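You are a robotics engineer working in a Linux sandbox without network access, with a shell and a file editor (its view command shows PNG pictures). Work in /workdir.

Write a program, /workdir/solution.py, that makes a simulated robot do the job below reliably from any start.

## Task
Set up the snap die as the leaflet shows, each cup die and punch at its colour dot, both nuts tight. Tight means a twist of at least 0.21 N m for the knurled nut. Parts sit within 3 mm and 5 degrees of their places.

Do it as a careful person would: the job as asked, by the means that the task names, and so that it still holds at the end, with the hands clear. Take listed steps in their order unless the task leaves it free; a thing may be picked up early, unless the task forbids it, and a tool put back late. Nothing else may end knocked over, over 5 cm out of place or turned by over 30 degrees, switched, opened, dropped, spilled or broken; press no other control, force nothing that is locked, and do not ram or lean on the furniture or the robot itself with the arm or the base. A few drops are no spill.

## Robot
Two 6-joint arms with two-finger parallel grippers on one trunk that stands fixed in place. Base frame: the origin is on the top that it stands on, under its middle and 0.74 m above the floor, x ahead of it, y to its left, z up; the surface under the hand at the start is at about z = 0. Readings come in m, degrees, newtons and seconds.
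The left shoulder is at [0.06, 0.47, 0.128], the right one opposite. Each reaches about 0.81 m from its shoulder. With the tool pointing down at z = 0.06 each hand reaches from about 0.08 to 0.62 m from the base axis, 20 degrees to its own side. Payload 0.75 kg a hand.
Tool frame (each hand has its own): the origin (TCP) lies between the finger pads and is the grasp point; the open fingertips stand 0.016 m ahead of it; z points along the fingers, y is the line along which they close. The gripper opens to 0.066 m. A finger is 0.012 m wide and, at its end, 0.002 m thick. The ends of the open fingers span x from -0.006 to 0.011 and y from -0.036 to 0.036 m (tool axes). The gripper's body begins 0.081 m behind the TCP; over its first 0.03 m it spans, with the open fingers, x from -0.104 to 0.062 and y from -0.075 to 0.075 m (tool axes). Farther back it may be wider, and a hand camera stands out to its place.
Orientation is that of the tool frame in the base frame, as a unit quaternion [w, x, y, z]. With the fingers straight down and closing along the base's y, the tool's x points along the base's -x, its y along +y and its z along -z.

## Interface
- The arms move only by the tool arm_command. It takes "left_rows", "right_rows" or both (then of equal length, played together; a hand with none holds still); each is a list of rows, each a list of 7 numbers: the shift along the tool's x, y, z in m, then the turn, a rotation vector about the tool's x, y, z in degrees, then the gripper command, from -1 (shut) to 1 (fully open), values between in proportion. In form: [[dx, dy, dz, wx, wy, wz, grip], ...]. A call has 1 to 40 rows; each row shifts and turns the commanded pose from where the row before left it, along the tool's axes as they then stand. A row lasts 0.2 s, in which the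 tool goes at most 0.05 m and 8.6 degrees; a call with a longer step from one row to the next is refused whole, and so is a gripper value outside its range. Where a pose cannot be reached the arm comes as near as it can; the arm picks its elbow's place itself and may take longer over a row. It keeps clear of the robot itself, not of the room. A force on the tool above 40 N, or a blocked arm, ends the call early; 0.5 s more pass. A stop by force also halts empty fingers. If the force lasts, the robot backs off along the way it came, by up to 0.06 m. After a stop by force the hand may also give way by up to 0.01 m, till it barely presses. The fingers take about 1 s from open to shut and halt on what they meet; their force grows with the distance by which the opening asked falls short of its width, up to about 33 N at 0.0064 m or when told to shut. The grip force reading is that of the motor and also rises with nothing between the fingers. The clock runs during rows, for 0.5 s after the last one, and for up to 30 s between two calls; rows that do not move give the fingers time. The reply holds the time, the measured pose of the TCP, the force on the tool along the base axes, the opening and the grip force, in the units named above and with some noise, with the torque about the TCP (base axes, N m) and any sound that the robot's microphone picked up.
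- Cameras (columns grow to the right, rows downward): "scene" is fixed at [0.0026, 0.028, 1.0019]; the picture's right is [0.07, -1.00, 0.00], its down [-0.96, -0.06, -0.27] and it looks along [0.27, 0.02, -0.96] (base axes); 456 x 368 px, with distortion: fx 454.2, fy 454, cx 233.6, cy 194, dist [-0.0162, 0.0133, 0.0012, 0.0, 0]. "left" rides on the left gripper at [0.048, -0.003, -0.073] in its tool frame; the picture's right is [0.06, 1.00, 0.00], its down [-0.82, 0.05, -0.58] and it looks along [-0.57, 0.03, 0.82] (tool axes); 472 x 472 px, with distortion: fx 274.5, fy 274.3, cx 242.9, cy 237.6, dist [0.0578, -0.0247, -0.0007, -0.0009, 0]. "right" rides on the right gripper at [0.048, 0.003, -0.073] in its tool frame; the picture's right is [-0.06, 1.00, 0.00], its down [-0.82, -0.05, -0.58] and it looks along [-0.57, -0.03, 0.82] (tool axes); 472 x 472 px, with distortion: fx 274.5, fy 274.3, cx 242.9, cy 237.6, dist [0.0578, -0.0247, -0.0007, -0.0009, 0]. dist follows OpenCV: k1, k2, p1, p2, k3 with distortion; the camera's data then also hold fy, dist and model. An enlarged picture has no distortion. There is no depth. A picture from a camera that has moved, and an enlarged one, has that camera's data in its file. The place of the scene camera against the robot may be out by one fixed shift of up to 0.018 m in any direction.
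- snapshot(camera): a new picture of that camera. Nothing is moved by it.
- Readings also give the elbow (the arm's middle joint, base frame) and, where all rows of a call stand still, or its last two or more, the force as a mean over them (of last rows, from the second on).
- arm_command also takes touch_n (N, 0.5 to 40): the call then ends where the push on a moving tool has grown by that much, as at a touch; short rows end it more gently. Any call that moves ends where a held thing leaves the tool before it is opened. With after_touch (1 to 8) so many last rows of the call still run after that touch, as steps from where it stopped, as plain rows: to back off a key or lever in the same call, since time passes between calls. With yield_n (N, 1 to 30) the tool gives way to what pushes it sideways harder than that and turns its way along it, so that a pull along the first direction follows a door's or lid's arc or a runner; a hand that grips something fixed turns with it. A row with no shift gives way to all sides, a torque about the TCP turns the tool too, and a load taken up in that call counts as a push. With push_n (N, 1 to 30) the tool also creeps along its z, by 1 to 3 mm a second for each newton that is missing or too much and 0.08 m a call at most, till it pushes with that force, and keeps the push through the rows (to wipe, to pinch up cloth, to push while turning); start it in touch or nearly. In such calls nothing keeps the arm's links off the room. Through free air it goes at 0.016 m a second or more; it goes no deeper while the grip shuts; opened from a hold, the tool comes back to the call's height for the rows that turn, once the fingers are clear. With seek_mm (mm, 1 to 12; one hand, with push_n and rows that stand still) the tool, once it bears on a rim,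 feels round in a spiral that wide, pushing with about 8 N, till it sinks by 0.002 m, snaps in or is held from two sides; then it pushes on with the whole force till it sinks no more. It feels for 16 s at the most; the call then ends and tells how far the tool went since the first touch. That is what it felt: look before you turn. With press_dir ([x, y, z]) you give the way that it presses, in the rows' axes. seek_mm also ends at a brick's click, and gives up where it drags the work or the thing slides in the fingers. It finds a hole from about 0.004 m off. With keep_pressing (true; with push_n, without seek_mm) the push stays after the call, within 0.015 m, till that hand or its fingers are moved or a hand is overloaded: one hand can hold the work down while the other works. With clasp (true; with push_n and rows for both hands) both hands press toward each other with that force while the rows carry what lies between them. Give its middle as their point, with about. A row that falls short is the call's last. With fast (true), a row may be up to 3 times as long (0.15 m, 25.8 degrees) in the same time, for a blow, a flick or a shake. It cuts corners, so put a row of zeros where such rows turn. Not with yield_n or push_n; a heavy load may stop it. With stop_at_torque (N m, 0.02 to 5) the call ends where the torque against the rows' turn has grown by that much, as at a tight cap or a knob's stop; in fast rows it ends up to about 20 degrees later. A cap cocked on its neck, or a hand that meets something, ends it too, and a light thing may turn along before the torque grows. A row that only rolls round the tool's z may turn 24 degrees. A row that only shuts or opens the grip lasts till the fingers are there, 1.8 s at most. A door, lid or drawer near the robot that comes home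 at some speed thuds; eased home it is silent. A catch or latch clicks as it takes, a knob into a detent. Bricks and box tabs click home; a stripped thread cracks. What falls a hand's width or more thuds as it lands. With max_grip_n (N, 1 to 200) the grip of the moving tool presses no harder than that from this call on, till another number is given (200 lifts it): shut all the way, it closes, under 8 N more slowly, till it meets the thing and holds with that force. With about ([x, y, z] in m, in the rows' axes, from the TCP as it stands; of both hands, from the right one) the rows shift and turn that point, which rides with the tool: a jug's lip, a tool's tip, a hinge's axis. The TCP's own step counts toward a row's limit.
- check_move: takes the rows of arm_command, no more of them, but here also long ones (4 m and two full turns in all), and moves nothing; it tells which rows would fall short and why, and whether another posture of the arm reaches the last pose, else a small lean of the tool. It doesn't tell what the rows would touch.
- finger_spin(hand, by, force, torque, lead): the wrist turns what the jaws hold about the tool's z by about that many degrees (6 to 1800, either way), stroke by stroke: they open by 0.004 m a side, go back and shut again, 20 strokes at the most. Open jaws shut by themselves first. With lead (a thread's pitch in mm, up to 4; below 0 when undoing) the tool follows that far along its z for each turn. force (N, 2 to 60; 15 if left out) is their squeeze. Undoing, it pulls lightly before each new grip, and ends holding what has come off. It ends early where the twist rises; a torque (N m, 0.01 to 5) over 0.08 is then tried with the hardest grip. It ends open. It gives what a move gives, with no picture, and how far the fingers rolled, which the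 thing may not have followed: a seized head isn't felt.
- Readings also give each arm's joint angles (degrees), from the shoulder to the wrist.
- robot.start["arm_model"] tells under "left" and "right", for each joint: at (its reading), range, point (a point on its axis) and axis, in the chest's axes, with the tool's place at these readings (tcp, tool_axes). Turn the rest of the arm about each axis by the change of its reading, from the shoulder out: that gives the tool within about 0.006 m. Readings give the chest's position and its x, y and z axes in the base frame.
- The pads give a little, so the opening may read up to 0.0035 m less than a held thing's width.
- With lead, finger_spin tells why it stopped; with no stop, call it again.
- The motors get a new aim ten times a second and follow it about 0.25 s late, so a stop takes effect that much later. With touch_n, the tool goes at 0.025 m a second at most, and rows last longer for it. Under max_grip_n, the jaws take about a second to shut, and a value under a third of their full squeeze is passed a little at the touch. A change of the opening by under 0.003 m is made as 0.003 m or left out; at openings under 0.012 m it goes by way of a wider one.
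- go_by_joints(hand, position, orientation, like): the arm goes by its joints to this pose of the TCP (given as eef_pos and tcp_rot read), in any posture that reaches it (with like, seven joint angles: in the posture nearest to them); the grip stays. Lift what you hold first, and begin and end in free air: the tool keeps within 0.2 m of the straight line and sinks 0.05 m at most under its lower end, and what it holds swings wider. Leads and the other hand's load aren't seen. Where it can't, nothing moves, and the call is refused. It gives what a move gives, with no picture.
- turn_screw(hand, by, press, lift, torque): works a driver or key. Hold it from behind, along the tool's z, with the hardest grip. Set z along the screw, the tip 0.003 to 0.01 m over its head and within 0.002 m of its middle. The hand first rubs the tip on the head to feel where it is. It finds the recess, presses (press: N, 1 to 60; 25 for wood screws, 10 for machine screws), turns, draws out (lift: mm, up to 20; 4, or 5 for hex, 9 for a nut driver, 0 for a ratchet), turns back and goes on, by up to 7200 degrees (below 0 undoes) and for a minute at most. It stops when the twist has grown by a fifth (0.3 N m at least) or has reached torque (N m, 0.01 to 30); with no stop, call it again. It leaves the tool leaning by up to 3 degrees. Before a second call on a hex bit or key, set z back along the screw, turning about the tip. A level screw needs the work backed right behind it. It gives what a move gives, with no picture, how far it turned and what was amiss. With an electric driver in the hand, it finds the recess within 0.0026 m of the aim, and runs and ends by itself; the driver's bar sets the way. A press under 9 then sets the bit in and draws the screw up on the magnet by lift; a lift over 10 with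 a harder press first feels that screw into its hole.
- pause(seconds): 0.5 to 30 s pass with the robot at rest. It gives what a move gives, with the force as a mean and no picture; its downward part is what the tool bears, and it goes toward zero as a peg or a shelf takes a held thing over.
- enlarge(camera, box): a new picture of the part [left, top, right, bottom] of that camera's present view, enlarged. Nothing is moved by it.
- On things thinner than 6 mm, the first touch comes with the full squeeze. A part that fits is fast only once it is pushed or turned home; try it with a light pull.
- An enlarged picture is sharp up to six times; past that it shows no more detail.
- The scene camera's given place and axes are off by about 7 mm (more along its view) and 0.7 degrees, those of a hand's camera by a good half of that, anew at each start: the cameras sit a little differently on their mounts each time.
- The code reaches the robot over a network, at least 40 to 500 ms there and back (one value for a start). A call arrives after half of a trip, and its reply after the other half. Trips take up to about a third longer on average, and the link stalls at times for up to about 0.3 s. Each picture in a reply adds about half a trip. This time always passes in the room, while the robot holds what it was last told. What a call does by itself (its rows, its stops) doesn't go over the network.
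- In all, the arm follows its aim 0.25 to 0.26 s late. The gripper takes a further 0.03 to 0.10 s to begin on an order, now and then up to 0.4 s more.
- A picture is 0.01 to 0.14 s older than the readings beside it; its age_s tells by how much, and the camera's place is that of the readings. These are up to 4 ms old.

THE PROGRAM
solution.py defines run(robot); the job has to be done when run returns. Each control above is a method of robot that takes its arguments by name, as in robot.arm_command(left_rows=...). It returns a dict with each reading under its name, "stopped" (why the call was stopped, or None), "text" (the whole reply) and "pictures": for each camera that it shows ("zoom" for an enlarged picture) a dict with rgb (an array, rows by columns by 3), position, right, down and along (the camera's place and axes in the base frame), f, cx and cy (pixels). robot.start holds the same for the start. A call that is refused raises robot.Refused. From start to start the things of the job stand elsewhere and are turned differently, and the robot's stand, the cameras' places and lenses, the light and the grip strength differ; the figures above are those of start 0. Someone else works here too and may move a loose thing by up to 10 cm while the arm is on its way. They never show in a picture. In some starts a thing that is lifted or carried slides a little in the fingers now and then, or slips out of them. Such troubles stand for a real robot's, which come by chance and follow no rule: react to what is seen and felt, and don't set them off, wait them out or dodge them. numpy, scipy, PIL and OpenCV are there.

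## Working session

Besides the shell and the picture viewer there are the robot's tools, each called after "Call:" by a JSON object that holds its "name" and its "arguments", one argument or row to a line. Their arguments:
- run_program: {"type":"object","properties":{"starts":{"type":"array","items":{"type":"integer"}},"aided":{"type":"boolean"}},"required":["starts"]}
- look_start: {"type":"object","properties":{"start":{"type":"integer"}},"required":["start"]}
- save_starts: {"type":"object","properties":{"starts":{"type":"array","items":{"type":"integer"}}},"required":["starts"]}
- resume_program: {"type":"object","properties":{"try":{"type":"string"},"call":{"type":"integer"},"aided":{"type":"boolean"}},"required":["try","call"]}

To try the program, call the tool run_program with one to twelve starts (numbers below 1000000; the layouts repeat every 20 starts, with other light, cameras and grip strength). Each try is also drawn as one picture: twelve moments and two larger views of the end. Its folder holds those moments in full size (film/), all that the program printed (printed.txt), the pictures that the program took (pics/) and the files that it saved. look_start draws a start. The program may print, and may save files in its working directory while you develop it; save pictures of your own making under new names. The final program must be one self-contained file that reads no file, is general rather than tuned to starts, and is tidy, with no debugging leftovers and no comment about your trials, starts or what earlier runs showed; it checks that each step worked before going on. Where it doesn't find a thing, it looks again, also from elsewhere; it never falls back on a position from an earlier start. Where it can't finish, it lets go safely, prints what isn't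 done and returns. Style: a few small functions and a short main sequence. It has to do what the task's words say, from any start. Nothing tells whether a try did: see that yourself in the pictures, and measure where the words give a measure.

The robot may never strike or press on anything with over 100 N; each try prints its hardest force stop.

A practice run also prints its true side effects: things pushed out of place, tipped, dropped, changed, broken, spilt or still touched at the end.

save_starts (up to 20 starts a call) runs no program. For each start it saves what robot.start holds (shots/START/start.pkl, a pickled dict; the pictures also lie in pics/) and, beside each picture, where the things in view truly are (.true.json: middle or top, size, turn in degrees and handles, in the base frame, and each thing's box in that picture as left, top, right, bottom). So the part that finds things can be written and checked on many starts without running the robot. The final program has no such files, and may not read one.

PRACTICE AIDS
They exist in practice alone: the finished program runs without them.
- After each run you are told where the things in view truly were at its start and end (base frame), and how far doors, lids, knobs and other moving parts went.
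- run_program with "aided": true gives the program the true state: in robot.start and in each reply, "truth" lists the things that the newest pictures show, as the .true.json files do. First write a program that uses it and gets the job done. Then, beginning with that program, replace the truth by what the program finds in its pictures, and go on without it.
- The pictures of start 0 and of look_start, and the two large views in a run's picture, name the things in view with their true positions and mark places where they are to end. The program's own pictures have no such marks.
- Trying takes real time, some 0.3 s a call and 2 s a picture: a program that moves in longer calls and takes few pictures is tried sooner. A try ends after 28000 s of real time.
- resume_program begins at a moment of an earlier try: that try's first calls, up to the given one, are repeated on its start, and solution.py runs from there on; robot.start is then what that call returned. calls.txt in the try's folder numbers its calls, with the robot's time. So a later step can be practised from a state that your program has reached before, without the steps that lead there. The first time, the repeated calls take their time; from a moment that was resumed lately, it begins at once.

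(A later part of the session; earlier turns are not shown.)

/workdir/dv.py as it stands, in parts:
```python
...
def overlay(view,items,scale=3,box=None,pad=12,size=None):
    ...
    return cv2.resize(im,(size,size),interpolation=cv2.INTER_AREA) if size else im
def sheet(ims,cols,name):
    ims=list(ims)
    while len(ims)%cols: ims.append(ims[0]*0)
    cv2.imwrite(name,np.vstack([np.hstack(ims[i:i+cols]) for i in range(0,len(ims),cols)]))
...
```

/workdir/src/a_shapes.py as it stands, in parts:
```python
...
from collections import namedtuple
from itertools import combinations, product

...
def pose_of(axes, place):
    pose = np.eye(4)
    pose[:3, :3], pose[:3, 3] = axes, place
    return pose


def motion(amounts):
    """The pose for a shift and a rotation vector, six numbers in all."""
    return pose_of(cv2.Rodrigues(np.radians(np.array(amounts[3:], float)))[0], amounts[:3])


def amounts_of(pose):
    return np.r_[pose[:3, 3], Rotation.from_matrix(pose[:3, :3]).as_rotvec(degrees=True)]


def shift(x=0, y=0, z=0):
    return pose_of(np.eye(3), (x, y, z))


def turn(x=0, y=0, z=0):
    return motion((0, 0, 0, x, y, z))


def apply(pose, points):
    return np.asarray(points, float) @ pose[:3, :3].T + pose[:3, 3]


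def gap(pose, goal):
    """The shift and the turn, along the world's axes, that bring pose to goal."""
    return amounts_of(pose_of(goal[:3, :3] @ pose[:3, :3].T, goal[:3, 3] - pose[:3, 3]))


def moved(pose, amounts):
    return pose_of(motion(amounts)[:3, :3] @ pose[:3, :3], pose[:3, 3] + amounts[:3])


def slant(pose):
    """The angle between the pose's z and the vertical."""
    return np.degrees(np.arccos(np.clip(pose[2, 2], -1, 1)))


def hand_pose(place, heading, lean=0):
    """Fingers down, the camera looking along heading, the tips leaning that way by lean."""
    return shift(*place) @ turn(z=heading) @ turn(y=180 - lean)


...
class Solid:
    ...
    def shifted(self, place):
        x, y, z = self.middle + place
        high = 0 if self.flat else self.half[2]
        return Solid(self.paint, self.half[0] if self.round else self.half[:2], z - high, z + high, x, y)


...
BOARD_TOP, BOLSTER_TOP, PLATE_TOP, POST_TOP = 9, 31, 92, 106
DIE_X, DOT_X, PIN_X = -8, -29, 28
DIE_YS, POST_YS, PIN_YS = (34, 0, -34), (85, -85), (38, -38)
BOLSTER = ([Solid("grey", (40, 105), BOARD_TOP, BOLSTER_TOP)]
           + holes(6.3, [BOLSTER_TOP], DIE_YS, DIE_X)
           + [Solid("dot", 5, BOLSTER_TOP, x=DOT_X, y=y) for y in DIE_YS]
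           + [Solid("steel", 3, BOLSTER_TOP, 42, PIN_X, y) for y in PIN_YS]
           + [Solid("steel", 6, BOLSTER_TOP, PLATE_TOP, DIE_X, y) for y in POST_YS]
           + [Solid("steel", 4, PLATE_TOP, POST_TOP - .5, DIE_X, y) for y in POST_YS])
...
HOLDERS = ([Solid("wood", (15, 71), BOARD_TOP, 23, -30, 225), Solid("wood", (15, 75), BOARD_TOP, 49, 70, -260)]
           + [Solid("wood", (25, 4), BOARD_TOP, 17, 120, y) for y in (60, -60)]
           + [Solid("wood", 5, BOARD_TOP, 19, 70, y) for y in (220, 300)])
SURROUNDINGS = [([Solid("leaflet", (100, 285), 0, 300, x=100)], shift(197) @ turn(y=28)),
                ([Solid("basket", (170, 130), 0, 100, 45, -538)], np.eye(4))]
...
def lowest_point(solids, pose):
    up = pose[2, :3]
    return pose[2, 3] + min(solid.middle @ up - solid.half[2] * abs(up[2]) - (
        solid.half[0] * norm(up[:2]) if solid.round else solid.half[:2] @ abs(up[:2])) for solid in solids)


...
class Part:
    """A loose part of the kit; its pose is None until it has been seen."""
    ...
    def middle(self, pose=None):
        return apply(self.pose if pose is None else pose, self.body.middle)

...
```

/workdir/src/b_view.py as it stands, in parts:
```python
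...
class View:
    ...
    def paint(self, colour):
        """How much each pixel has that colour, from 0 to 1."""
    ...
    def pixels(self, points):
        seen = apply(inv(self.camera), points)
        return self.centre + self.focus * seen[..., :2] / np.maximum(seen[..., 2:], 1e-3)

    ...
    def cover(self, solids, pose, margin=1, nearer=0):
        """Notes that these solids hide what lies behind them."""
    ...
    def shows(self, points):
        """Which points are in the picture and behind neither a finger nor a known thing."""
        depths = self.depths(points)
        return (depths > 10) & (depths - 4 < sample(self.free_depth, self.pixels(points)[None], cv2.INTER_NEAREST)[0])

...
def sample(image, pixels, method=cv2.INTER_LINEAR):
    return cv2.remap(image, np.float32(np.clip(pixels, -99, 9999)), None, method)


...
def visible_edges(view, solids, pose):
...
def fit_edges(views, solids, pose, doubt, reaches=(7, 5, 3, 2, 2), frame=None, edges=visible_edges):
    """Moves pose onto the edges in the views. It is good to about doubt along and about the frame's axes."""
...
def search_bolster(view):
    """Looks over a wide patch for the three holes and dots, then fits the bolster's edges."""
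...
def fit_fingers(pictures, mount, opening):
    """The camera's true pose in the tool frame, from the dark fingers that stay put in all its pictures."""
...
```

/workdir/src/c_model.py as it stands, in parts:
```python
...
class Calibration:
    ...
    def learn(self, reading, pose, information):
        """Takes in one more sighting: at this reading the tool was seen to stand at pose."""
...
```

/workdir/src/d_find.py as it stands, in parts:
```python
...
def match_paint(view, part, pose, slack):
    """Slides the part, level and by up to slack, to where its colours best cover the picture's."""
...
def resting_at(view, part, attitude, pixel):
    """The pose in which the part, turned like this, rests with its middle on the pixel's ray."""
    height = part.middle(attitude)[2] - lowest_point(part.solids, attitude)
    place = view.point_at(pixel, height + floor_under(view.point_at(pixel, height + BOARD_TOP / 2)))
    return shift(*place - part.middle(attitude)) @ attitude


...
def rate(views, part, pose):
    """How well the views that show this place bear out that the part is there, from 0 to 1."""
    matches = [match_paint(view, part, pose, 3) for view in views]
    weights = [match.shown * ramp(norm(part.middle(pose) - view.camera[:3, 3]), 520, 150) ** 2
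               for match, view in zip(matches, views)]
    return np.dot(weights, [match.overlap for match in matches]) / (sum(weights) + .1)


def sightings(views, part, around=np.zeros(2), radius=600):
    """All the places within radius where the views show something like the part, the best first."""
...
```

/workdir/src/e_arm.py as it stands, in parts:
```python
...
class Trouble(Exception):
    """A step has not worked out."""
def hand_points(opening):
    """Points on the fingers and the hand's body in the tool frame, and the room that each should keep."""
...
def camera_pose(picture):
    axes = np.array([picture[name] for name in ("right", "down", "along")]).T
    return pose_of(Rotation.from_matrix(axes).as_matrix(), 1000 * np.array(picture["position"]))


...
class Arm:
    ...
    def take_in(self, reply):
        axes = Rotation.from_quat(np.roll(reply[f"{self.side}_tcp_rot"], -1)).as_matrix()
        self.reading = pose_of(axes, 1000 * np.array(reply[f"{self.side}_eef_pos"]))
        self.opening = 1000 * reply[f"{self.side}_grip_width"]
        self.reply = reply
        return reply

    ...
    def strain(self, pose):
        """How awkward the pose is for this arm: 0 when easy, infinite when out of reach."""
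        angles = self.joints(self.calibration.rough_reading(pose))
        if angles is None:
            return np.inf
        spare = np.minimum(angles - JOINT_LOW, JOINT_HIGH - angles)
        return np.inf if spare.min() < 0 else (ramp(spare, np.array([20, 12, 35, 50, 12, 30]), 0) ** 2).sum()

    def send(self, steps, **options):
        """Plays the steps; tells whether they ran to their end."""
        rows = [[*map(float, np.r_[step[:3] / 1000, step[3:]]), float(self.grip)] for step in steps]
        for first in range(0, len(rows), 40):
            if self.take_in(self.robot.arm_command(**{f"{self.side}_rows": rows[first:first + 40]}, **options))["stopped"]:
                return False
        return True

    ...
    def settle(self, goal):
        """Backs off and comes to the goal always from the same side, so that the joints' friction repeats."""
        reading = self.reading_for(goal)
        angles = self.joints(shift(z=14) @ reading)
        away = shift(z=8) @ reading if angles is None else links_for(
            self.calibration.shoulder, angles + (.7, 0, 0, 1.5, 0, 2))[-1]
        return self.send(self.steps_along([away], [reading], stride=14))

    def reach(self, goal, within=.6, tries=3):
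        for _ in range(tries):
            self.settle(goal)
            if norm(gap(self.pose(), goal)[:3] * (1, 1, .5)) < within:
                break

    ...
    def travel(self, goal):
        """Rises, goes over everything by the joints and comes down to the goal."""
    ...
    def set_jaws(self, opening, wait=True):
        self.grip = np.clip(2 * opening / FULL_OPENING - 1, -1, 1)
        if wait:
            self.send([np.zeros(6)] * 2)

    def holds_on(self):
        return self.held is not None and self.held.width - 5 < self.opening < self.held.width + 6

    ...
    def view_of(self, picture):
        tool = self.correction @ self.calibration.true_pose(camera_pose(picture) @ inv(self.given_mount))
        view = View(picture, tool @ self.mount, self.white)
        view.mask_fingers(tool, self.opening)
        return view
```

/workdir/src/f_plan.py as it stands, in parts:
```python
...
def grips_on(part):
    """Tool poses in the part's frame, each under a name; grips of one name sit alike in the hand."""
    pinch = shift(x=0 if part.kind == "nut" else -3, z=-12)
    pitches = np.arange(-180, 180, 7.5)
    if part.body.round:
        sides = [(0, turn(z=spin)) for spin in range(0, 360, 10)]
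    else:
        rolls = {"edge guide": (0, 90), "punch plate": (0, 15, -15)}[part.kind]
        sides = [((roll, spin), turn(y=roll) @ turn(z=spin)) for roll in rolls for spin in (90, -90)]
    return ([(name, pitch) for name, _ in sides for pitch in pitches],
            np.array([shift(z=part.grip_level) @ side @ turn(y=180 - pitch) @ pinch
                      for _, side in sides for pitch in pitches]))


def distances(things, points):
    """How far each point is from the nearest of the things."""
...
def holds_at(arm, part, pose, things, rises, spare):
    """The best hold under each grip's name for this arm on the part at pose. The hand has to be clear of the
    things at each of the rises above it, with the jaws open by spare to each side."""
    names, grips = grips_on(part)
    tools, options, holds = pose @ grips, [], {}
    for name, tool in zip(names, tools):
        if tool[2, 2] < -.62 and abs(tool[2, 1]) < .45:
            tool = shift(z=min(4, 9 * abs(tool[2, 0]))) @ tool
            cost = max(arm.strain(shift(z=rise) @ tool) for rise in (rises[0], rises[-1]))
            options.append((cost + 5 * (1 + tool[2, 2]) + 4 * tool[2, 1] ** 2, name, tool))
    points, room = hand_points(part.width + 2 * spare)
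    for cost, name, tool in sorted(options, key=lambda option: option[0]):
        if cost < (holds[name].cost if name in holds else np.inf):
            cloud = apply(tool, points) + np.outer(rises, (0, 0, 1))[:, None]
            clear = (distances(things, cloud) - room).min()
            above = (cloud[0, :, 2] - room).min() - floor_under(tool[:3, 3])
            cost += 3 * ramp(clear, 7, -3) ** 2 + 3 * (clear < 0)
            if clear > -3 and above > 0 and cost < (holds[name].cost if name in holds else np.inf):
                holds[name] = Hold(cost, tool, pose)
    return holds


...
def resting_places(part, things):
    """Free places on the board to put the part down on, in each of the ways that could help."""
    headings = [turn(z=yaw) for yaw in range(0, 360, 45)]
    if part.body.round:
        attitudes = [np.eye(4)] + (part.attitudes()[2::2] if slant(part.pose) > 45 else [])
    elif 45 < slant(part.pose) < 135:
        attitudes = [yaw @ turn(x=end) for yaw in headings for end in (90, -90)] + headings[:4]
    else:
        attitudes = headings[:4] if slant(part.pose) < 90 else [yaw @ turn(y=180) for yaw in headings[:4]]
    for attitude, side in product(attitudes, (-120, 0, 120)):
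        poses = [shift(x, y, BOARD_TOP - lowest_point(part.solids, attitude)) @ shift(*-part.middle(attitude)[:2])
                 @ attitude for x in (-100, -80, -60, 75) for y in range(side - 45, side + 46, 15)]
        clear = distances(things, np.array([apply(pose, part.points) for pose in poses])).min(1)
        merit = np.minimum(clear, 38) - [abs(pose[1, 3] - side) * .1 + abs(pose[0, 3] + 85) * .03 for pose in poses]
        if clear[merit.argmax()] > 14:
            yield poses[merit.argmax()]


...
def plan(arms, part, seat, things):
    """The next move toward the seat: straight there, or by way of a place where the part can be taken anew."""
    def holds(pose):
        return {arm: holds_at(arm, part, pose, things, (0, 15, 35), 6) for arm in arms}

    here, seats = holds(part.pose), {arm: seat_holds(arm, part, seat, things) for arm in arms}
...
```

```bash
cd /workdir; python - <<'E'
s=open('src/f_plan.py').read()
s=s.replace('''    elif 45 < slant(part.pose) < 135:
        attitudes = [yaw @ turn(x=end) for yaw in headings for end in (90, -90)] + headings[:4]
    else:
        attitudes = headings[:4] if slant(part.pose) < 90 else [yaw @ turn(y=180) for yaw in headings[:4]]
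''','''    elif 45 < slant(part.pose):
        attitudes = [yaw @ turn(x=end) for yaw in headings for end in (90, -90)] + headings
    else:
        attitudes = [yaw @ turn(y=roll) for yaw in headings for roll in (0, 15, -15)[:3 if slant(part.pose) > 8 else 1]]
''')
s=s.replace('''    def holds(pose):
        return {arm: holds_at(arm, part, pose, things, (0, 15, 35), 6) for arm in arms}
''','''    def holds(pose):
        return {arm: holds_at(arm, part, pose, things, (0, 15, 35), 6) for arm in arms}
''')
s=s.replace("options.append((cost + 5 * (1 + tool[2, 2]) + 4 * tool[2, 1] ** 2, name, tool))",
"cost += 5 * (1 + tool[2, 2]) + 4 * tool[2, 1] ** 2 + .05 * (1 - tool[:3, 1] @ facing)\n            options.append((cost, name, tool))")
s=s.replace("tools, options, holds = pose @ grips, [], {}","tools, facing, options, holds = pose @ grips, arm.reading[:3, 1], [], {}")
open('src/f_plan.py','w').write(s)
E
cat > src/g_bench.py <<'E'
# ---------------------------------------------------------------- looking at the bench

# Places (x, y, z, heading, lean) of the left hand; the right hand takes their mirror images.
PARKING = (-90, 370, 200, -30, 0)
BOLSTER_LOOKS = [(-45, 130, 200, -55, 0), (50, 90, 160, -130, 0), (-10, 70, 150, -80, 10), (10, 70, 150, -10, -10)]
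SURVEY_LOOKS = [(-140, 100, 210, 0, -15), (-140, 220, 170, -100, -15), (60, 300, 170, -60, -15),
                (-40, 260, 170, 0, -10), (-100, 300, 170, 20, -15)]
FURTHER_LOOKS = [(-150, 300, 190, 0, 0), (-20, 350, 190, -130, 0), (80, 220, 170, -150, 0), (60, 140, 170, -20, 0),
                 (-120, 120, 170, -140, 0), (-190, 200, 190, -40, 0)]
COLOURS = ("red", "yellow", "green")


class Bench:
    """What is known of the scene: the die as far as it is built, the loose parts and the arms."""

    def __init__(self, robot):
        self.arms = [Arm(robot, side) for side in ("left", "right")]
        self.die, self.parked, self.dots = list(BOLSTER), set(), {}
        self.loose = ([Part("punch plate", "dark"), Part("edge guide", "yellow")]
                      + [Part("spring", "blue") for _ in POST_YS] + [Part("punch", colour) for colour in COLOURS]
                      + [Part("nut", "yellow") for _ in POST_YS] + [Part("cup die", colour) for colour in COLOURS])

    def things(self, but=None):
        return SURROUNDINGS + [(self.die + HOLDERS, np.eye(4))] + [
            (part.solids, part.pose) for part in self.loose if part is not but and part.pose is not None]

    def visit(self, arm, spot):
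        x, y, z, heading, lean = spot
        arm.travel(hand_pose((x, y * arm.sign, z), heading * arm.sign, lean))

    def park(self, arm):
        if arm not in self.parked:
            arm.set_jaws(FULL_OPENING, wait=False)
            self.visit(arm, PARKING)
            self.parked.add(arm)

    def make_way_for(self, arm):
        self.park(self.arms[arm.side == "left"])
        self.parked.discard(arm)

    def picture_from(self, arm, spot):
        self.make_way_for(arm)
        self.visit(arm, spot)
        return arm.picture()

    def learn_from(self, arm, picture, search=False):
        """Improves the arm's calibration if the picture shows enough of the die."""
        view = arm.view_of(picture)
        fits = [fit_edges([view], self.die, np.eye(4), np.repeat((5, 1.5), 3))] + ([search_bolster(view)] if search else [])
        fit = max(fits, key=lambda fit: fit.merit)
        note("learn", arm.side, fit.share, fit.merit, amounts_of(fit.pose), quiet=True)  #D
        if fit.share > .45 and fit.merit > 40:
            arm.calibration.learn(camera_pose(picture) @ inv(arm.given_mount),
                                  inv(fit.pose) @ view.camera @ inv(arm.mount), fit.information)

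    def calibrate(self, arm):
        """Looks at the bolster from several sides; returns the pictures."""
        pictures = []
        for spot in BOLSTER_LOOKS + FURTHER_LOOKS[3:]:
            if len(arm.calibration.sightings) < len(BOLSTER_LOOKS):
                pictures.append(self.picture_from(arm, spot))
                self.learn_from(arm, pictures[-1], search=True)
        if len(arm.calibration.sightings) < 3:
            raise Trouble("the bolster was not found")
        arm.mount = fit_fingers(pictures, arm.given_mount, arm.opening)
        arm.calibration.sightings.clear()
        for picture in pictures:
            self.learn_from(arm, picture, search=True)
        grey = np.array(list(product((10, 15, 35), (-60, -20, 0, 20, 60), [BOLSTER_TOP])), float)
        shades = np.vstack([sample(view.rgb, view.pixels(grey)[None])[0][view.shows(grey)]
                            for view in map(arm.view_of, pictures)])
        arm.white = np.median(shades / shades.mean(1, keepdims=True), 0)
        return pictures

    def read_dots(self, views):
        """Gives each colour the hole whose dot shows it."""
        dots = np.array([(DOT_X, y, BOLSTER_TOP) for y in DIE_YS], float)
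        votes = {colour: sum(sample(view.paint(colour), view.pixels(dots)[None])[0] * view.shows(dots)
                             for view in views) for colour in COLOURS}
        order = max(permutations(range(3)), key=lambda order: sum(votes[c][i] for c, i in zip(COLOURS, order)))
        self.dots = {colour: DIE_YS[index] for colour, index in zip(COLOURS, order)}

    def covered(self, view, but=None):
        for solids, pose in self.things(but):
            view.cover(solids, pose)
        return view

    def find(self, views, parts):
        """Gives each of the parts that the views show its pose."""
        for view in views:
            self.covered(view)
        for part in parts:
            found = sightings(views, part)
            note("find", part.name, *[f"{s.score:.2f}" for s in found[:1]], truth_error(self, part, found[0].pose) if found else "-", quiet=True)  #D
            if found and found[0].score > .4:
                part.pose = found[0].pose
                for view in views:
                    view.cover(part.solids, part.pose, 2, 30)

    def survey(self):
        """Calibrates both arms, reads the colour dots and finds the parts."""
        pictures = []
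        for arm in self.arms:
            taken = self.calibrate(arm)
            for spot in SURVEY_LOOKS:
                taken.append(self.picture_from(arm, spot))
                self.learn_from(arm, taken[-1])
            pictures += [(arm, picture) for picture in taken]
        views = [arm.view_of(picture) for arm, picture in pictures]
        self.read_dots(views)
        self.find(views, self.loose)

    def search(self, part, last_place):
        """Looks all over for a part that is not where it was, beginning near its last place."""
        for spots in (SURVEY_LOOKS + BOLSTER_LOOKS[:2], FURTHER_LOOKS + BOLSTER_LOOKS[2:]):
            views = []
            for arm in sorted(self.arms, key=lambda arm: -arm.sign * last_place[1]):
                arm.set_jaws(FULL_OPENING)
                views += [arm.view_of(self.picture_from(arm, spot)) for spot in spots]
                self.find(views, [other for other in self.loose if other.pose is None])
                if part.pose is not None:
                    return
        raise Trouble("it was not found")


E
cat > src/h_job.py <<'E'
# ---------------------------------------------------------------- handling a part

def levelled(view, part, pose):
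    """Takes a part that stands or lies nearly flat on the floor to do so exactly."""
    up = np.eye(3)[abs(pose[2, :3]).argmax()] * np.sign(pose[2, :3])
    lean = np.cross(pose[:3, :3] @ up, (0, 0, 1))
    if norm(lean) > (.13 if part.body.round else .035) or part.body.round and not up[2]:
        return pose
    attitude = motion(np.r_[0, 0, 0, np.degrees(lean)]) @ pose_of(pose[:3, :3], 0)
    flat = resting_at(view, part, attitude, view.pixels(part.middle(pose)))
    if abs(part.middle(flat)[2] - part.middle(pose)[2]) > 6:
        return pose
    return fit_edges([view], part.solids, flat, (3, 3, .6, .2, .2, 3), (4, 3, 2, 2), shift(*part.middle(flat))).pose


def track(view, part, slack):
    """The part, refitted near its last pose."""
    pose = match_paint(view, part, part.pose, slack).pose
    fit = fit_edges([view], part.solids, pose, (3, 3, 1.5, 2, 2, 2), frame=shift(*part.middle(pose)))
    return Sighting(rate([view], part, fit.pose) * (.5 + .8 * fit.share), fit.pose)


def inspect(bench, arm, part, tool):
    """Takes a close look at the part from behind the hold at tool."""
    for back, up, swing in ((35, 45, 0), (35, 60, 50), (35, 60, -50), (0, 35, 0)):
        pose = moved(tool, np.r_[back * tool[:2, 0], up, 0, 0, 0])
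        pose = shift(*tool[:3, 3]) @ turn(z=swing) @ shift(*-tool[:3, 3]) @ pose
        points, room = hand_points(FULL_OPENING)
        if arm.strain(pose) == np.inf or (distances(bench.things(), apply(pose, points)) - room).min() < 8 and back:
            continue
        arm.travel(pose)
        view = bench.covered(arm.view_of(arm.picture()), part)
        kept = track(view, part, 10)
        found = max([kept._replace(score=kept.score + .06)] + sightings([view], part, part.middle(), 45),
                    key=lambda sighting: sighting.score)
        note("inspect", found.score, kept.score, truth_error(bench, part, found.pose)); shot(view, part, found.pose, "inspect")  #D
        if found.score > .5:
            part.pose = levelled(view, part, found.pose)
            return
    part.pose = None
    raise Trouble("it is not where it was")


def pick_up(bench, arm, part, hold):
    grasp = inv(hold.tool) @ hold.pose
    above = shift(z=22) @ hold.tool
    if norm(gap(arm.pose(), above)[3:]) < 25:
        arm.line(shift(z=12) @ above)
    else:
        arm.travel(shift(z=12) @ above)
    arm.reach(above, 2, 2)
    view = bench.covered(arm.view_of(arm.picture()), part)
    found = track(view, part, 6)
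    note("track", found.score, truth_error(bench, part, levelled(view, part, found.pose))); shot(view, part, found.pose, "track")  #D
    if found.score > .4:
        part.pose = levelled(view, part, found.pose)
    elif found.score < .15:
        raise Trouble("it is not under the hand")
    tool = shift(*part.middle() - part.middle(hold.pose)) @ hold.tool if part.body.round else part.pose @ inv(grasp)
    arm.set_jaws(part.width + 14, wait=False)
    arm.reach(shift(z=14) @ tool, 1.2, 2)
    arm.line(tool, 10)
    if norm(gap(arm.pose(), tool)[:3]) > 1.5:
        arm.reach(tool, 1.5, 2)
    note("grasp", gap(arm.pose(), tool))  #D
    seen = inv(arm.pose()) @ part.pose
    arm.set_jaws(0)
    arm.held, arm.grasp = part, pose_of(grasp[:3, :3], grasp[:3, 3] + (inv(shift(*part.middle(grasp))) @ shift(*part.middle(seen)))[:3, 3] * (1, 0, 1))
    arm.line(shift(z=30) @ arm.pose(), 10)
    note("lifted", arm.opening, amounts_of(arm.grasp)[:3])  #D
    if not arm.holds_on():
        raise Trouble("the grip missed")
    part.pose = None


def measure_grasp(arm, view):
    """Sees how the held part sits between the fingers."""
    part, tool = arm.held, view.camera @ inv(arm.mount)
    pinch = shift(*apply(arm.grasp, (0, 0, part.grip_level)))
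    doubt = (2, .3, 1, .7 if part.body.round else 3, 3, .7)
    starts = [(0, 0, 0)] + [(x, 0, 0) for x in (-3, 3)] + [(0, z, 0) for z in (-4, 4)] + [(0, 0, a) for a in (-10, 10)]
    fits = [fit_edges([view], part.solids, tool @ pinch @ motion((x, 0, z, 0, a, 0)) @ inv(pinch) @ arm.grasp,
                      doubt, frame=tool @ pinch) for x, z, a in starts]
    fit = max([fits[0]._replace(merit=fits[0].merit + 4)] + fits[1:], key=lambda fit: fit.merit)
    note("inhand", fit.share, fit.merit, amounts_of(inv(pinch) @ inv(tool) @ fit.pose @ inv(arm.grasp) @ pinch)); shot(view, part, fit.pose, "inhand")  #D
    if fit.share > .3:
        arm.grasp = inv(tool) @ fit.pose


def take_bearings(bench, arm):
    """Corrects the arm's pose by what its camera shows of the die, and the grasp if it holds a part."""
    arm.correction = np.eye(4)
    view = arm.view_of(arm.picture())
    if arm.held:
        measure_grasp(arm, view)
        view.cover(arm.held.solids, arm.pose() @ arm.grasp)
    for part in bench.loose:
        if part.pose is not None:
            view.cover(part.solids, part.pose)
    fit = fit_edges([view], bench.die, np.eye(4), (1.5, 1.5, 1, .3, .3, .3), frame=shift(*arm.pose()[:3, 3]))
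    note("die", fit.share, fit.merit, gap(arm.pose(), inv(fit.pose) @ arm.pose())); shot(view, bench.die, fit.pose, "die")  #D
    if fit.share > .35:
        arm.correction = inv(fit.pose)
        view.camera = arm.correction @ view.camera
    return view


def check_grip(arm):
    if not arm.holds_on():
        raise Trouble("it slipped out of the fingers")


def line_up(bench, arm, goal):
    """Brings the held part to the goal, by sight."""
    for _ in range(6):
        arm.settle(goal @ inv(arm.grasp))
        check_grip(arm)
        take_bearings(bench, arm)
        error = gap(arm.pose() @ arm.grasp, goal)
        note("lineup", error, truth_held(bench, arm))  #D
        if norm(error[:2]) < .45 and abs(error[2]) < 2 and norm(error[3:5]) < 1 and (arm.held.body.round or abs(error[5]) < .4):
            return


def lower(arm, distance, **options):
    """Moves straight down; returns the height of the held part's foot."""
    arm.line(shift(z=-distance) @ arm.pose(), 5, **options)
    pose = arm.pose() @ arm.grasp
    note("lower", distance, arm.reply["stopped"], pose[:3, 3], np.array(arm.reply[arm.side + "_wrist_force"]))  #D
    return lowest_point(arm.held.solids, pose)


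def feel_in(arm, width, force):
    down = -arm.pose()[2, :3]
    arm.send([np.zeros(6)] * 2, push_n=force, seek_mm=width, press_dir=list(map(float, down)))
    note("seek", (arm.pose() @ arm.grasp)[:3, 3], other_text(arm.reply))  #D
    return lowest_point(arm.held.solids, arm.pose() @ arm.grasp)


def let_go(arm):
    part = arm.held
    part.pose, arm.held = arm.pose() @ arm.grasp, None
    arm.set_jaws(part.width + 10)
    arm.line(shift(z=30) @ arm.pose(), 15)
    arm.set_jaws(FULL_OPENING, wait=False)


def insert(bench, arm, goal):
    part = arm.held
    hover = shift(z=part.entry_level - part.seat_level + 4) @ goal
    arm.travel(shift(z=12) @ hover @ inv(arm.grasp))
    for _ in range(3):
        line_up(bench, arm, hover)
        level = lower(arm, part.entry_level + 4 - part.seat_level, touch_n=8)
        if level > part.caught_level:
            level = feel_in(arm, 4, 10)
        check_grip(arm)
        if level <= part.caught_level:
            return
        arm.line(shift(z=part.entry_level + 8 - level) @ arm.pose(), 10)
    raise Trouble("it did not go in")


def set_down(bench, arm, goal):
    arm.travel(shift(z=22) @ goal @ inv(arm.grasp))
    for _ in range(2):
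        check_grip(arm)
        measure_grasp(arm, arm.view_of(arm.picture()))
        arm.settle(shift(z=6) @ goal @ inv(arm.grasp))
    lower(arm, lowest_point(arm.held.solids, arm.pose() @ arm.grasp) - BOARD_TOP + 1, touch_n=6)
    let_go(arm)


def seated(bench, arm, part, seat):
    arm.line(moved(arm.pose(), np.r_[15 * arm.pose()[:2, 0], 10, 0, 0, 0]))
    arm.set_jaws(FULL_OPENING)
    part.pose = None
    view = take_bearings(bench, arm)
    view.cover(bench.die, np.eye(4), 0)
    part.pose = seat
    fit = fit_edges([view], part.solids, seat, (.7, .7, 4, 2, 2, 2), frame=shift(*part.middle()))
    score = rate([view], part, fit.pose)
    note("seated", fit.share, score, gap(seat, fit.pose), truth_error(bench, part, seat)); shot(view, part, fit.pose, "seated")  #D
    return fit.share > .35 and score > .35 and norm(gap(seat, fit.pose)[:3]) < 2.5


def tighten(arm):
    for _ in range(4):
        arm.take_in(arm.robot.finger_spin(hand=arm.side, by=1800, force=20, torque=.35, lead=1.25))
        note("spin", (arm.pose() @ arm.grasp)[:3, 3], arm.reply["stopped"], other_text(arm.reply))  #D
        if arm.reply["stopped"]:
            break


def move_once(bench, part, seat):
    """Takes the part one move nearer to its seat; tells whether it sits there now."""
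    move = plan(bench.arms, part, seat, bench.things(part))
    bench.make_way_for(move.arm)
    move.arm.set_jaws(FULL_OPENING, wait=False)
    inspect(bench, move.arm, part, move.pick.tool)
    arm, move = move.arm, plan(bench.arms, part, seat, bench.things(part))
    note("move", move.arm.side, move.to_seat, move.cost, move.pick.tool[:3, 3], move.pick.tool[2], move.place.tool[:3, 3])  #D
    bench.make_way_for(move.arm)
    arm = move.arm
    goal = pose_of((move.place.tool @ inv(move.pick.tool) @ move.pick.pose)[:3, :3], move.place.pose[:3, 3])
    pick_up(bench, arm, part, move.pick)
    if not move.to_seat:
        set_down(bench, arm, goal)
        return False
    insert(bench, arm, goal)
    if part.kind == "nut":
        tighten(arm)
    let_go(arm)
    if not seated(bench, arm, part, seat):
        note("NOT SEATED")  #D
    return True


def install(bench, part, x, y):
    seat, last_place = shift(x, y, part.seat_level), np.zeros(3)
    for _ in range(6):
        try:
            if part.pose is None:
                bench.search(part, last_place)
            last_place = part.middle()
            note("==", part.name, last_place)  #D
            if move_once(bench, part, seat):
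                bench.loose.remove(part)
                bench.die += [solid.shifted(seat[:3, 3]) for solid in part.solids]
                return
        except Trouble as trouble:
            print(f"{part.name}: {trouble}")
            for arm in bench.arms:
                if arm.held:
                    let_go(arm)
    raise Trouble(f"the {part.name} is not in its place")


def steps(bench):
    """The leaflet's steps in their order: each part with its place."""
    def parts(kind):
        return sorted((part for part in bench.loose if part.kind == kind),
                      key=lambda part: 0 if part.pose is None else -part.pose[1, 3])

    return ([(part, DIE_X, bench.dots[part.colour]) for part in parts("cup die")]
            + [(parts("edge guide")[0], PIN_X, 0)]
            + [(part, DIE_X, y) for part, y in zip(parts("spring"), POST_YS)]
            + [(parts("punch plate")[0], DIE_X, 0)]
            + [(part, DIE_X, bench.dots[part.colour]) for part in parts("punch")]
            + [(part, DIE_X, y) for part, y in zip(parts("nut"), POST_YS)])


def run(robot):
    robot = watch(robot)  #D
    bench = Bench(robot)
    DEV["bench"] = bench  #D
    try:
        bench.survey()
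        for part, x, y in steps(bench):
            if part.kind == DEV.get("stop"): break  #D
            install(bench, part, x, y)
        print("The snap die is set up.")
    except Trouble as trouble:
        print(f"Not finished: {trouble}.")
    for arm in bench.arms:
        bench.park(arm)
    finish()  #D
E
sed -i 's/from itertools import combinations, product/from itertools import combinations, permutations, product/' src/a_shapes.py
cat > dev.py <<'E'

# ---- development helpers
import pickle, time, traceback
np.set_printoptions(precision=1, suppress=True, linewidth=200)
DEV = dict(calls=[], t=0, truth=None, shots=0, log=[])
def note(*a, quiet=False):
    f = lambda x: '%.2f' % x if isinstance(x, (float, np.floating)) else '[' + ' '.join('%.1f' % v for v in x) + ']' if isinstance(x, np.ndarray) else str(x)
    line = '%d/%.0f ' % (len(DEV['calls']), DEV['t']) + ' '.join(map(f, a))
    if DEV.get('replay'): print(line)
    else: open('log.txt', 'a').write(line + '\n')
def other_text(r):
    return ' / '.join(l for l in r['text'].split('\n') if not l.startswith(('left_', 'right_', 'time_s', 'chest', 'left joints', 'right joints')))
class Watch:
    def __init__(s, robot): s.robot = robot; s.start = robot.start; s.Refused = robot.Refused; DEV['start'] = robot.start; s.keep(robot.start)
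    def keep(s, r):
        DEV['t'] = r.get('time_s', DEV['t'])
        T = r.get('truth'); T = (T['things'] if isinstance(T, dict) else T) or []
        if T and r.get('pictures'):
            DEV['truth'] = T
            for t in T:
                if t['name'] == 'die bolster' and 'B' not in DEV: DEV['B'] = np.array(t['centre']) * [1000, 1000, 0]
    def __getattr__(s, name):
        def call(**k):
            r = getattr(s.robot, name)(**k); s.keep(r)
            c = dict(r); c['pictures'] = {n: dict(p, rgb=cv2.imencode('.jpg', p['rgb'], [1, 97, cv2.IMWRITE_JPEG_SAMPLING_FACTOR, cv2.IMWRITE_JPEG_SAMPLING_FACTOR_444])[1]) for n, p in r.get('pictures', {}).items()}
            DEV['calls'].append((name, k, c))
            if name == 'arm_command' and (other_text(r) or r['stopped']) and 'seek_mm' not in k and 'touch_n' not in k: note('  >>', r['stopped'], other_text(r)[:300])
            if len(DEV['calls']) % 100 == 0: finish()
            return r
        return call
def watch(robot): return Watch(robot)
def finish():
    if not DEV.get('replay'): pickle.dump((DEV['start'], DEV['calls']), open('calls.pkl', 'wb'))
NM = {'cup die': 'cup die', 'punch': 'snap punch', 'nut': 'knurled nut', 'spring': 'die spring', 'edge guide': 'edge guide', 'punch plate': 'punch plate'}
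HT = {'cup die': 25, 'punch': 50, 'spring': 45, 'nut': 14, 'edge guide': 14, 'punch plate': 16}
def truth_error(bench, part, pose):
    c = apply(pose, (0, 0, HT[part.kind] / 2)); T = [t for t in DEV['truth'] or [] if t['name'] == NM[part.kind]]
    if not T or 'B' not in DEV: return 'at(%.0f %.0f %.0f) t%.0f' % (*c, slant(pose))
    t = min(T, key=lambda t: norm(np.array(t['centre']) * 1000 - DEV['B'] - c))
    return 'E(%.1f %.1f %.1f) t%.0f:%d' % (*(c - np.array(t['centre']) * 1000 + DEV['B']), slant(pose), t['tilt'])
def truth_held(bench, arm): return truth_error(bench, arm.held, arm.pose() @ arm.grasp)
def shot(view, part, pose, tag):
    solids = getattr(part, 'solids', part); n = len(DEV['calls'])
    if not len(visible_edges(view, solids, pose)[0]): im = cv2.resize(np.uint8(view.rgb[::-1, ::-1, ::-1]), (400, 400))
    else: im = overlay(view, [(solids, pose)], 3, pad=25, size=400)
    cv2.putText(im, f'{n} {tag}', (3, 16), 0, .6, (0, 0, 255), 2)
    cv2.imwrite(DEV.get('replay', '') + f's{n:04d}_{tag}.jpg', im)
E
sed -n '2,12p' dv.py >> dev.py
cat > build.py <<'E'
# build.py dev|final [python lines for dev]
import sys,glob,re
s=''.join(open(f).read() for f in sorted(glob.glob('/workdir/src/*.py')))
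if sys.argv[1]=='final': s=''.join(l for l in s.splitlines(True) if not l.rstrip().endswith('#D'))
else: s+=open('/workdir/dev.py').read()+'\n'.join(sys.argv[2:])+'\n'
open('/workdir/solution.py','w').write(s); compile(s,'solution.py','exec')
E
tail -13 dev.py | head -3; python build.py dev 'DEV["stop"]="spring"'; wc solution.py
```

```text
    cv2.putText(im, f'{n} {tag}', (3, 16), 0, .6, (0, 0, 255), 2)
    cv2.imwrite(DEV.get('replay', '') + f's{n:04d}_{tag}.jpg', im)
def overlay(view,items,scale=3,box=None,pad=12,size=None):
 1324  7998 66733 solution.py
```

Call:
{"name": "run_program", "arguments": {
  "starts": [0,5],
  "aided": true
}}

```text
start 0: the program crashed; ended at 113 s after 41 calls; force stops 0; side effects: none; picture: runs/010_start0/film.png
truly, at the start (base frame, m): cup die middle [0.196, 0.284, 0.022], turned 152.0 degrees; snap punch middle [0.438, -0.299, 0.034], turned -167.0 degrees; cup die middle [0.192, 0.234, 0.022], turned -62.0 degrees; snap punch middle [0.464, -0.149, 0.034], turned 179.0 degrees; cup die middle [0.219, 0.358, 0.022], turned 162.0 degrees; snap punch middle [0.33, -0.186, 0.034], turned 68.0 degrees; die spring middle [0.273, 0.184, 0.032], turned 10.0 degrees; die spring middle [0.359, 0.191, 0.032], turned -164.0 degrees; edge guide middle [0.165, -0.066, 0.013], turned -61.0 degrees; punch plate middle [0.417, 0.151, 0.023], turned 82.0 degrees; knurled nut middle [0.285, -0.125, 0.016], turned -90.0 degrees; knurled nut middle [0.251, -0.219, 0.016], turned -54.0 degrees; die bolster middle [0.315, 0.055, 0.057], turned -90.0 degrees; snap die kit board middle [0.345, 0.055, 0.025], turned -90.0 degrees; snap die leaflet middle [0.612, 0.055, 0.133], turned -90.0 degrees
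truly, at the end (base frame, m): cup die middle [0.196, 0.284, 0.022], turned 152.0 degrees; snap punch middle [0.438, -0.299, 0.034], turned -167.0 degrees; cup die middle [0.192, 0.234, 0.022], turned -62.0 degrees; snap punch middle [0.464, -0.149, 0.034], turned 179.0 degrees; cup die middle [0.219, 0.358, 0.022], turned 162.0 degrees; snap punch middle [0.33, -0.186, 0.034], turned 68.0 degrees; die spring middle [0.273, 0.184, 0.032], turned 10.0 degrees; die spring middle [0.359, 0.191, 0.032], turned -164.0 degrees; edge guide middle [0.165, -0.066, 0.013], turned -61.0 degrees; punch plate middle [0.417, 0.151, 0.023], turned 82.0 degrees; knurled nut middle [0.285, -0.125, 0.016], turned -90.0 degrees; knurled nut middle [0.251, -0.219, 0.016], turned -54.0 degrees; die bolster middle [0.315, 0.055, 0.057], turned -90.0 degrees; orange t-shirt middle [0.351, -0.468, 0.038], its own corners (two of the hem, then the upper outer ends) [[0.359, -0.548, 0.006], [0.347, -0.477, 0.005], [0.449, -0.419, 0.005], [0.275, -0.523, 0.005]], the middle of its top edge [0.375, -0.381, 0.012], 20% lying open; pressing basket middle [0.36, -0.472, 0.05], turned 0.0 degrees; snap die kit board middle [0.345, 0.055, 0.025], turned -90.0 degrees
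Traceback (most recent call last):
  File "solution.py", line 1259, in run
    install(bench, part, x, y)
    ~~~~~~~^^^^^^^^^^^^^^^^^^^
  File "solution.py", line 1225, in install
    if move_once(bench, part, seat):
       ~~~~~~~~~^^^^^^^^^^^^^^^^^^^
  File "solution.py", line 1198, in move_once
    inspect(bench, move.arm, part, move.pick.tool)
    ~~~~~~~^^^^^^^^^^^^^^^^^^^^^^^^^^^^^^^^^^^^^^^
  File "solution.py", line 1034, in inspect
    note("inspect", found.score, kept.score, truth_error(bench, part, found.pose)); shot(view, part, found.pose, "inspect")  #D
                                                                                    ~~~~^^^^^^^^^^^^^^^^^^^^^^^^^^^^^^^^^^^
  File "solution.py", line 1312, in shot
    cv2.imwrite(DEV.get('replay', '') + f's{n:04d}_{tag}.jpg', im)
    ~~~~~~~~~~~^^^^^^^^^^^^^^^^^^^^^^^^^^^^^^^^^^^^^^^^^^^^^^^^^^^
cv2.error: OpenCV(4.12.0) /io/opencv/modules/imgcodecs/src/loadsave.cpp:1146: error: (-215:Assertion failed) !_img.empty() in function 'imwrite'

start 5: the program crashed; ended at 110 s after 41 calls; force stops 0; side effects: none; picture: runs/010_start5/film.png
truly, at the start (base frame, m): cup die middle [0.28, 0.26, 0.022], turned 145.0 degrees; snap punch middle [0.419, -0.396, 0.034], turned 169.0 degrees; cup die middle [0.215, 0.129, 0.022], turned 96.0 degrees; snap punch middle [0.317, -0.242, 0.034], turned -40.0 degrees; cup die middle [0.281, 0.313, 0.022], turned -147.0 degrees; snap punch middle [0.456, -0.293, 0.034], turned -8.0 degrees; die spring middle [0.46, 0.302, 0.032], turned -9.0 degrees; die spring middle [0.357, 0.189, 0.032], turned -104.0 degrees; edge guide middle [0.155, -0.137, 0.007], turned -89.0 degrees; punch plate middle [0.453, -0.117, 0.024], turned -79.0 degrees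; knurled nut middle [0.247, -0.225, 0.016], turned -74.0 degrees; knurled nut middle [0.266, -0.325, 0.016], turned -157.0 degrees; die bolster middle [0.315, -0.045, 0.057], turned -90.0 degrees; snap die kit board middle [0.345, -0.045, 0.025], turned -90.0 degrees; snap die leaflet middle [0.612, -0.045, 0.133], turned -90.0 degrees
truly, at the end (base frame, m): cup die middle [0.28, 0.26, 0.022], turned 145.0 degrees; snap punch middle [0.419, -0.396, 0.034], turned 169.0 degrees; cup die middle [0.215, 0.129, 0.022], turned 96.0 degrees; snap punch middle [0.317, -0.242, 0.034], turned -40.0 degrees; cup die middle [0.281, 0.313, 0.022], turned -147.0 degrees; snap punch middle [0.456, -0.293, 0.034], turned -8.0 degrees; die spring middle [0.46, 0.302, 0.032], turned -9.0 degrees; die spring middle [0.357, 0.189, 0.032], turned -104.0 degrees; edge guide middle [0.155, -0.137, 0.007], turned -89.0 degrees; punch plate middle [0.453, -0.117, 0.024], turned -79.0 degrees; knurled nut middle [0.247, -0.225, 0.016], turned -74.0 degrees; knurled nut middle [0.266, -0.325, 0.016], turned -157.0 degrees; orange t-shirt middle [0.351, -0.568, 0.038], its own corners (two of the hem, then the upper outer ends) [[0.359, -0.648, 0.006], [0.347, -0.577, 0.005], [0.449, -0.519, 0.005], [0.275, -0.623, 0.005]], the middle of its top edge [0.375, -0.481, 0.012], 20% lying open; pressing basket middle [0.36, -0.572, 0.05], turned 0.0 degrees; die bolster middle [0.315, -0.045, 0.057], turned -90.0 degrees; snap die kit board middle [0.345, -0.045, 0.025], turned -90.0 degrees
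Traceback (most recent call last):
  File "solution.py", line 1259, in run
    install(bench, part, x, y)
    ~~~~~~~^^^^^^^^^^^^^^^^^^^
  File "solution.py", line 1225, in install
    if move_once(bench, part, seat):
       ~~~~~~~~~^^^^^^^^^^^^^^^^^^^
  File "solution.py", line 1198, in move_once
    inspect(bench, move.arm, part, move.pick.tool)
    ~~~~~~~^^^^^^^^^^^^^^^^^^^^^^^^^^^^^^^^^^^^^^^
  File "solution.py", line 1034, in inspect
    note("inspect", found.score, kept.score, truth_error(bench, part, found.pose)); shot(view, part, found.pose, "inspect")  #D
                                                                                    ~~~~^^^^^^^^^^^^^^^^^^^^^^^^^^^^^^^^^^^
  File "solution.py", line 1312, in shot
    cv2.imwrite(DEV.get('replay', '') + f's{n:04d}_{tag}.jpg', im)
    ~~~~~~~~~~~^^^^^^^^^^^^^^^^^^^^^^^^^^^^^^^^^^^^^^^^^^^^^^^^^^^
cv2.error: OpenCV(4.12.0) /io/opencv/modules/imgcodecs/src/loadsave.cpp:1146: error: (-215:Assertion failed) !_img.empty() in function 'imwrite'
```

```bash
cd /workdir; python - <<'E'
s=open('dev.py').read(); s=s[:s.index('def overlay')]
d=open('dv.py').read(); s+=d[d.index('def overlay'):d.index('def sheet')]
open('dev.py','w').write(s)
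s=open('src/h_job.py').read()
s=s.replace('''def run(robot):
    robot = watch(robot)  #D
''','''def run(robot):
    try: return run_(watch(robot))  #D
    except Exception: note("CRASH", traceback.format_exc()); print("CRASH", traceback.format_exc()[-300:]); return  #D
    finally: finish()  #D
def run_(robot):  #D
''').replace("    finish()  #D\n","",1) if 0 else s.replace('''def run(robot):
    robot = watch(robot)  #D
''','''def run(robot):
    try: return run_(watch(robot))  #D
    except Exception: note("CRASH", traceback.format_exc()); print("CRASH", traceback.format_exc()[-300:]); return  #D
    finally: finish()  #D
def run_(robot):  #D
''').replace("        bench.park(arm)\n    finish()  #D\n","        bench.park(arm)\n")
open('src/h_job.py','w').write(s)
E
cat > replay.py <<'E'
# replay.py runfolder [ncalls] [python lines]: feeds recorded replies to the current sources
import sys,glob,pickle,os,cv2
G={}
s=''.join(open(f).read() for f in sorted(glob.glob('/workdir/src/*.py')))+open('/workdir/dev.py').read()
open('/workdir/v/replay_src.py','w').write(s); exec(compile(s,'/workdir/v/replay_src.py','exec'),G)
start,calls=pickle.load(open(sys.argv[1]+'/calls.pkl','rb')); N=int(sys.argv[2]) if len(sys.argv)>2 else len(calls)
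os.system('rm -rf /workdir/v/r; mkdir -p /workdir/v/r'); G['DEV']['replay']='/workdir/v/r/'; exec('\n'.join(sys.argv[3:]),G)
class End(BaseException): pass
class R:
    Refused=type('Refused',(Exception,),{}); start=start; i=0
    def __getattr__(s,name):
        def call(**k):
            if s.i>=min(N,len(calls)): raise End()
            n,_,r=calls[s.i]
            if n!=name: print('diverged at',s.i,n,name); raise End()
            s.i+=1; return dict(r,pictures={c:dict(p,rgb=cv2.imdecode(p['rgb'],1)) for c,p in r['pictures'].items()})
        return call
try: G['run'](R())
except End: pass
E
cat > sh.py <<'E'
# sh.py folder regex [cols] [size] : montage of dev shots
import sys,glob,re,cv2,numpy as np
F=[f for d in sys.argv[1].split(',') for f in sorted(glob.glob(d+'/s0*.jpg')+glob.glob(d+'/s1*.jpg')) if re.search(sys.argv[2],f.split('/')[-1])]; c=int(sys.argv[3]) if len(sys.argv)>3 else 6; z=int(sys.argv[4]) if len(sys.argv)>4 else 300
I=[cv2.resize(cv2.imread(f),(z,z),interpolation=cv2.INTER_AREA) for f in F]
while len(I)%c: I.append(I[0]*0)
cv2.imwrite('/workdir/v/a.png',np.vstack([np.hstack(I[i:i+c]) for i in range(0,len(I),c)])); print(len(F))
E
grep -v learn runs/010_start0/log.txt; grep learn runs/010_start5/log.txt | head -13; python build.py dev 'DEV["stop"]="spring"'
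```

```text
38/76 find punch plate 0.78 E(0.2 0.3 -0.1) t4:4
38/76 find edge guide 0.89 E(0.3 2.5 -7.2) t80:10
38/76 find spring 0.81 E(0.4 0.0 -0.4) t0:0
38/76 find spring 0.81 E(-0.2 0.3 -0.8) t1:0
38/76 find red punch 0.87 E(1.9 -1.8 -2.9) t0:0
38/76 find yellow punch 0.51 E(136.3 36.9 -1.0) t0:0
38/76 find green punch 0.63 E(1.0 0.1 -0.5) t1:0
38/76 find nut 0.59 E(-0.1 -1.1 -1.6) t1:0
38/76 find nut 0.53 E(-1.7 -1.0 -2.1) t1:0
38/76 find red cup die 0.24 E(92.8 -157.8 -2.3) t3:0
38/76 find yellow cup die 0.56 E(0.0 -0.0 -0.9) t3:0
38/76 find green cup die 0.20 E(-2.0 -0.0 -3.1) t4:0
38/76 == yellow cup die [-122.8 179.1 26.0]
41/113 inspect 0.82 0.76 E(1.3 -0.4 -3.0) t4:0
3/6 learn left 0.70 205.12 [-0.1 -47.0 -1.5 0.4 -0.7 -1.7]
5/10 learn left 0.70 217.18 [2.1 2.2 -2.3 1.3 -0.6 -1.2]
7/14 learn left 0.71 207.38 [-1.6 -0.7 1.3 -0.2 -0.2 -0.1]
9/18 learn left 0.77 169.68 [0.4 -1.3 1.5 0.6 -0.5 0.2]
9/18 learn left 0.70 212.06 [3.4 1.4 -0.7 -0.0 0.2 -0.1]
9/18 learn left 0.70 212.48 [-0.2 -4.1 -0.3 -0.3 0.3 -0.1]
9/18 learn left 0.71 207.95 [0.7 -0.3 1.4 -0.2 -0.4 -0.0]
9/18 learn left 0.77 170.44 [-0.8 1.3 1.7 0.0 -0.8 0.3]
11/22 learn left 0.71 120.02 [-1.1 -1.4 1.1 -0.1 0.9 0.4]
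13/27 learn left 0.91 83.84 [1.2 -1.6 2.0 0.0 -0.7 0.1]
15/30 learn left 0.89 62.90 [-0.5 -1.7 -1.9 0.1 0.7 0.0]
17/34 learn left 0.80 18.12 [1.1 -3.7 0.5 -2.2 -0.2 0.3]
19/37 learn left 0 0 [0.0 0.0 0.0 0.0 0.0 0.0]
```

Call:
{"name": "run_program", "arguments": {
  "starts": [5],
  "aided": true
}}

```text
start 5: the program ran to its end; ended at 634 s after 295 calls; force stops 0; side effects: none; picture: runs/011_start5/film.png
truly, at the start (base frame, m): cup die middle [0.28, 0.26, 0.022], turned 145.0 degrees; snap punch middle [0.419, -0.396, 0.034], turned 169.0 degrees; cup die middle [0.215, 0.129, 0.022], turned 96.0 degrees; snap punch middle [0.317, -0.242, 0.034], turned -40.0 degrees; cup die middle [0.281, 0.313, 0.022], turned -147.0 degrees; snap punch middle [0.456, -0.293, 0.034], turned -8.0 degrees; die spring middle [0.46, 0.302, 0.032], turned -9.0 degrees; die spring middle [0.357, 0.189, 0.032], turned -104.0 degrees; edge guide middle [0.155, -0.137, 0.007], turned -89.0 degrees; punch plate middle [0.453, -0.117, 0.024], turned -79.0 degrees; knurled nut middle [0.247, -0.225, 0.016], turned -74.0 degrees; knurled nut middle [0.266, -0.325, 0.016], turned -157.0 degrees; die bolster middle [0.315, -0.045, 0.057], turned -90.0 degrees; snap die kit board middle [0.345, -0.045, 0.025], turned -90.0 degrees; snap die leaflet middle [0.612, -0.045, 0.133], turned -90.0 degrees
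truly, at the end (base frame, m): cup die middle [0.307, -0.011, 0.033], turned 153.0 degrees; snap punch middle [0.419, -0.396, 0.034], turned 169.0 degrees; cup die middle [0.306, -0.045, 0.033], turned 147.0 degrees; snap punch middle [0.317, -0.242, 0.034], turned -40.0 degrees; cup die middle [0.302, -0.08, 0.038], turned -124.0 degrees; snap punch middle [0.456, -0.293, 0.034], turned -8.0 degrees; die spring middle [0.46, 0.302, 0.032], turned -9.0 degrees; die spring middle [0.357, 0.189, 0.032], turned -104.0 degrees; edge guide middle [0.215, -0.135, 0.016], turned -45.0 degrees; punch plate middle [0.453, -0.117, 0.024], turned -79.0 degrees; knurled nut middle [0.247, -0.225, 0.016], turned -74.0 degrees; knurled nut middle [0.266, -0.325, 0.016], turned -157.0 degrees; orange t-shirt middle [0.351, -0.568, 0.038], its own corners (two of the hem, then the upper outer ends) [[0.359, -0.648, 0.006], [0.347, -0.577, 0.005], [0.449, -0.519, 0.005], [0.275, -0.623, 0.005]], the middle of its top edge [0.375, -0.481, 0.012], 20% lying open; pressing basket middle [0.36, -0.572, 0.05], turned 0.0 degrees; die bolster middle [0.315, -0.045, 0.057], turned -90.0 degrees; snap die kit board middle [0.345, -0.045, 0.025], turned -90.0 degrees
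green cup die: it slipped out of the fingers
green cup die: it is not where it was
Not finished: the edge guide is not in its place.
```

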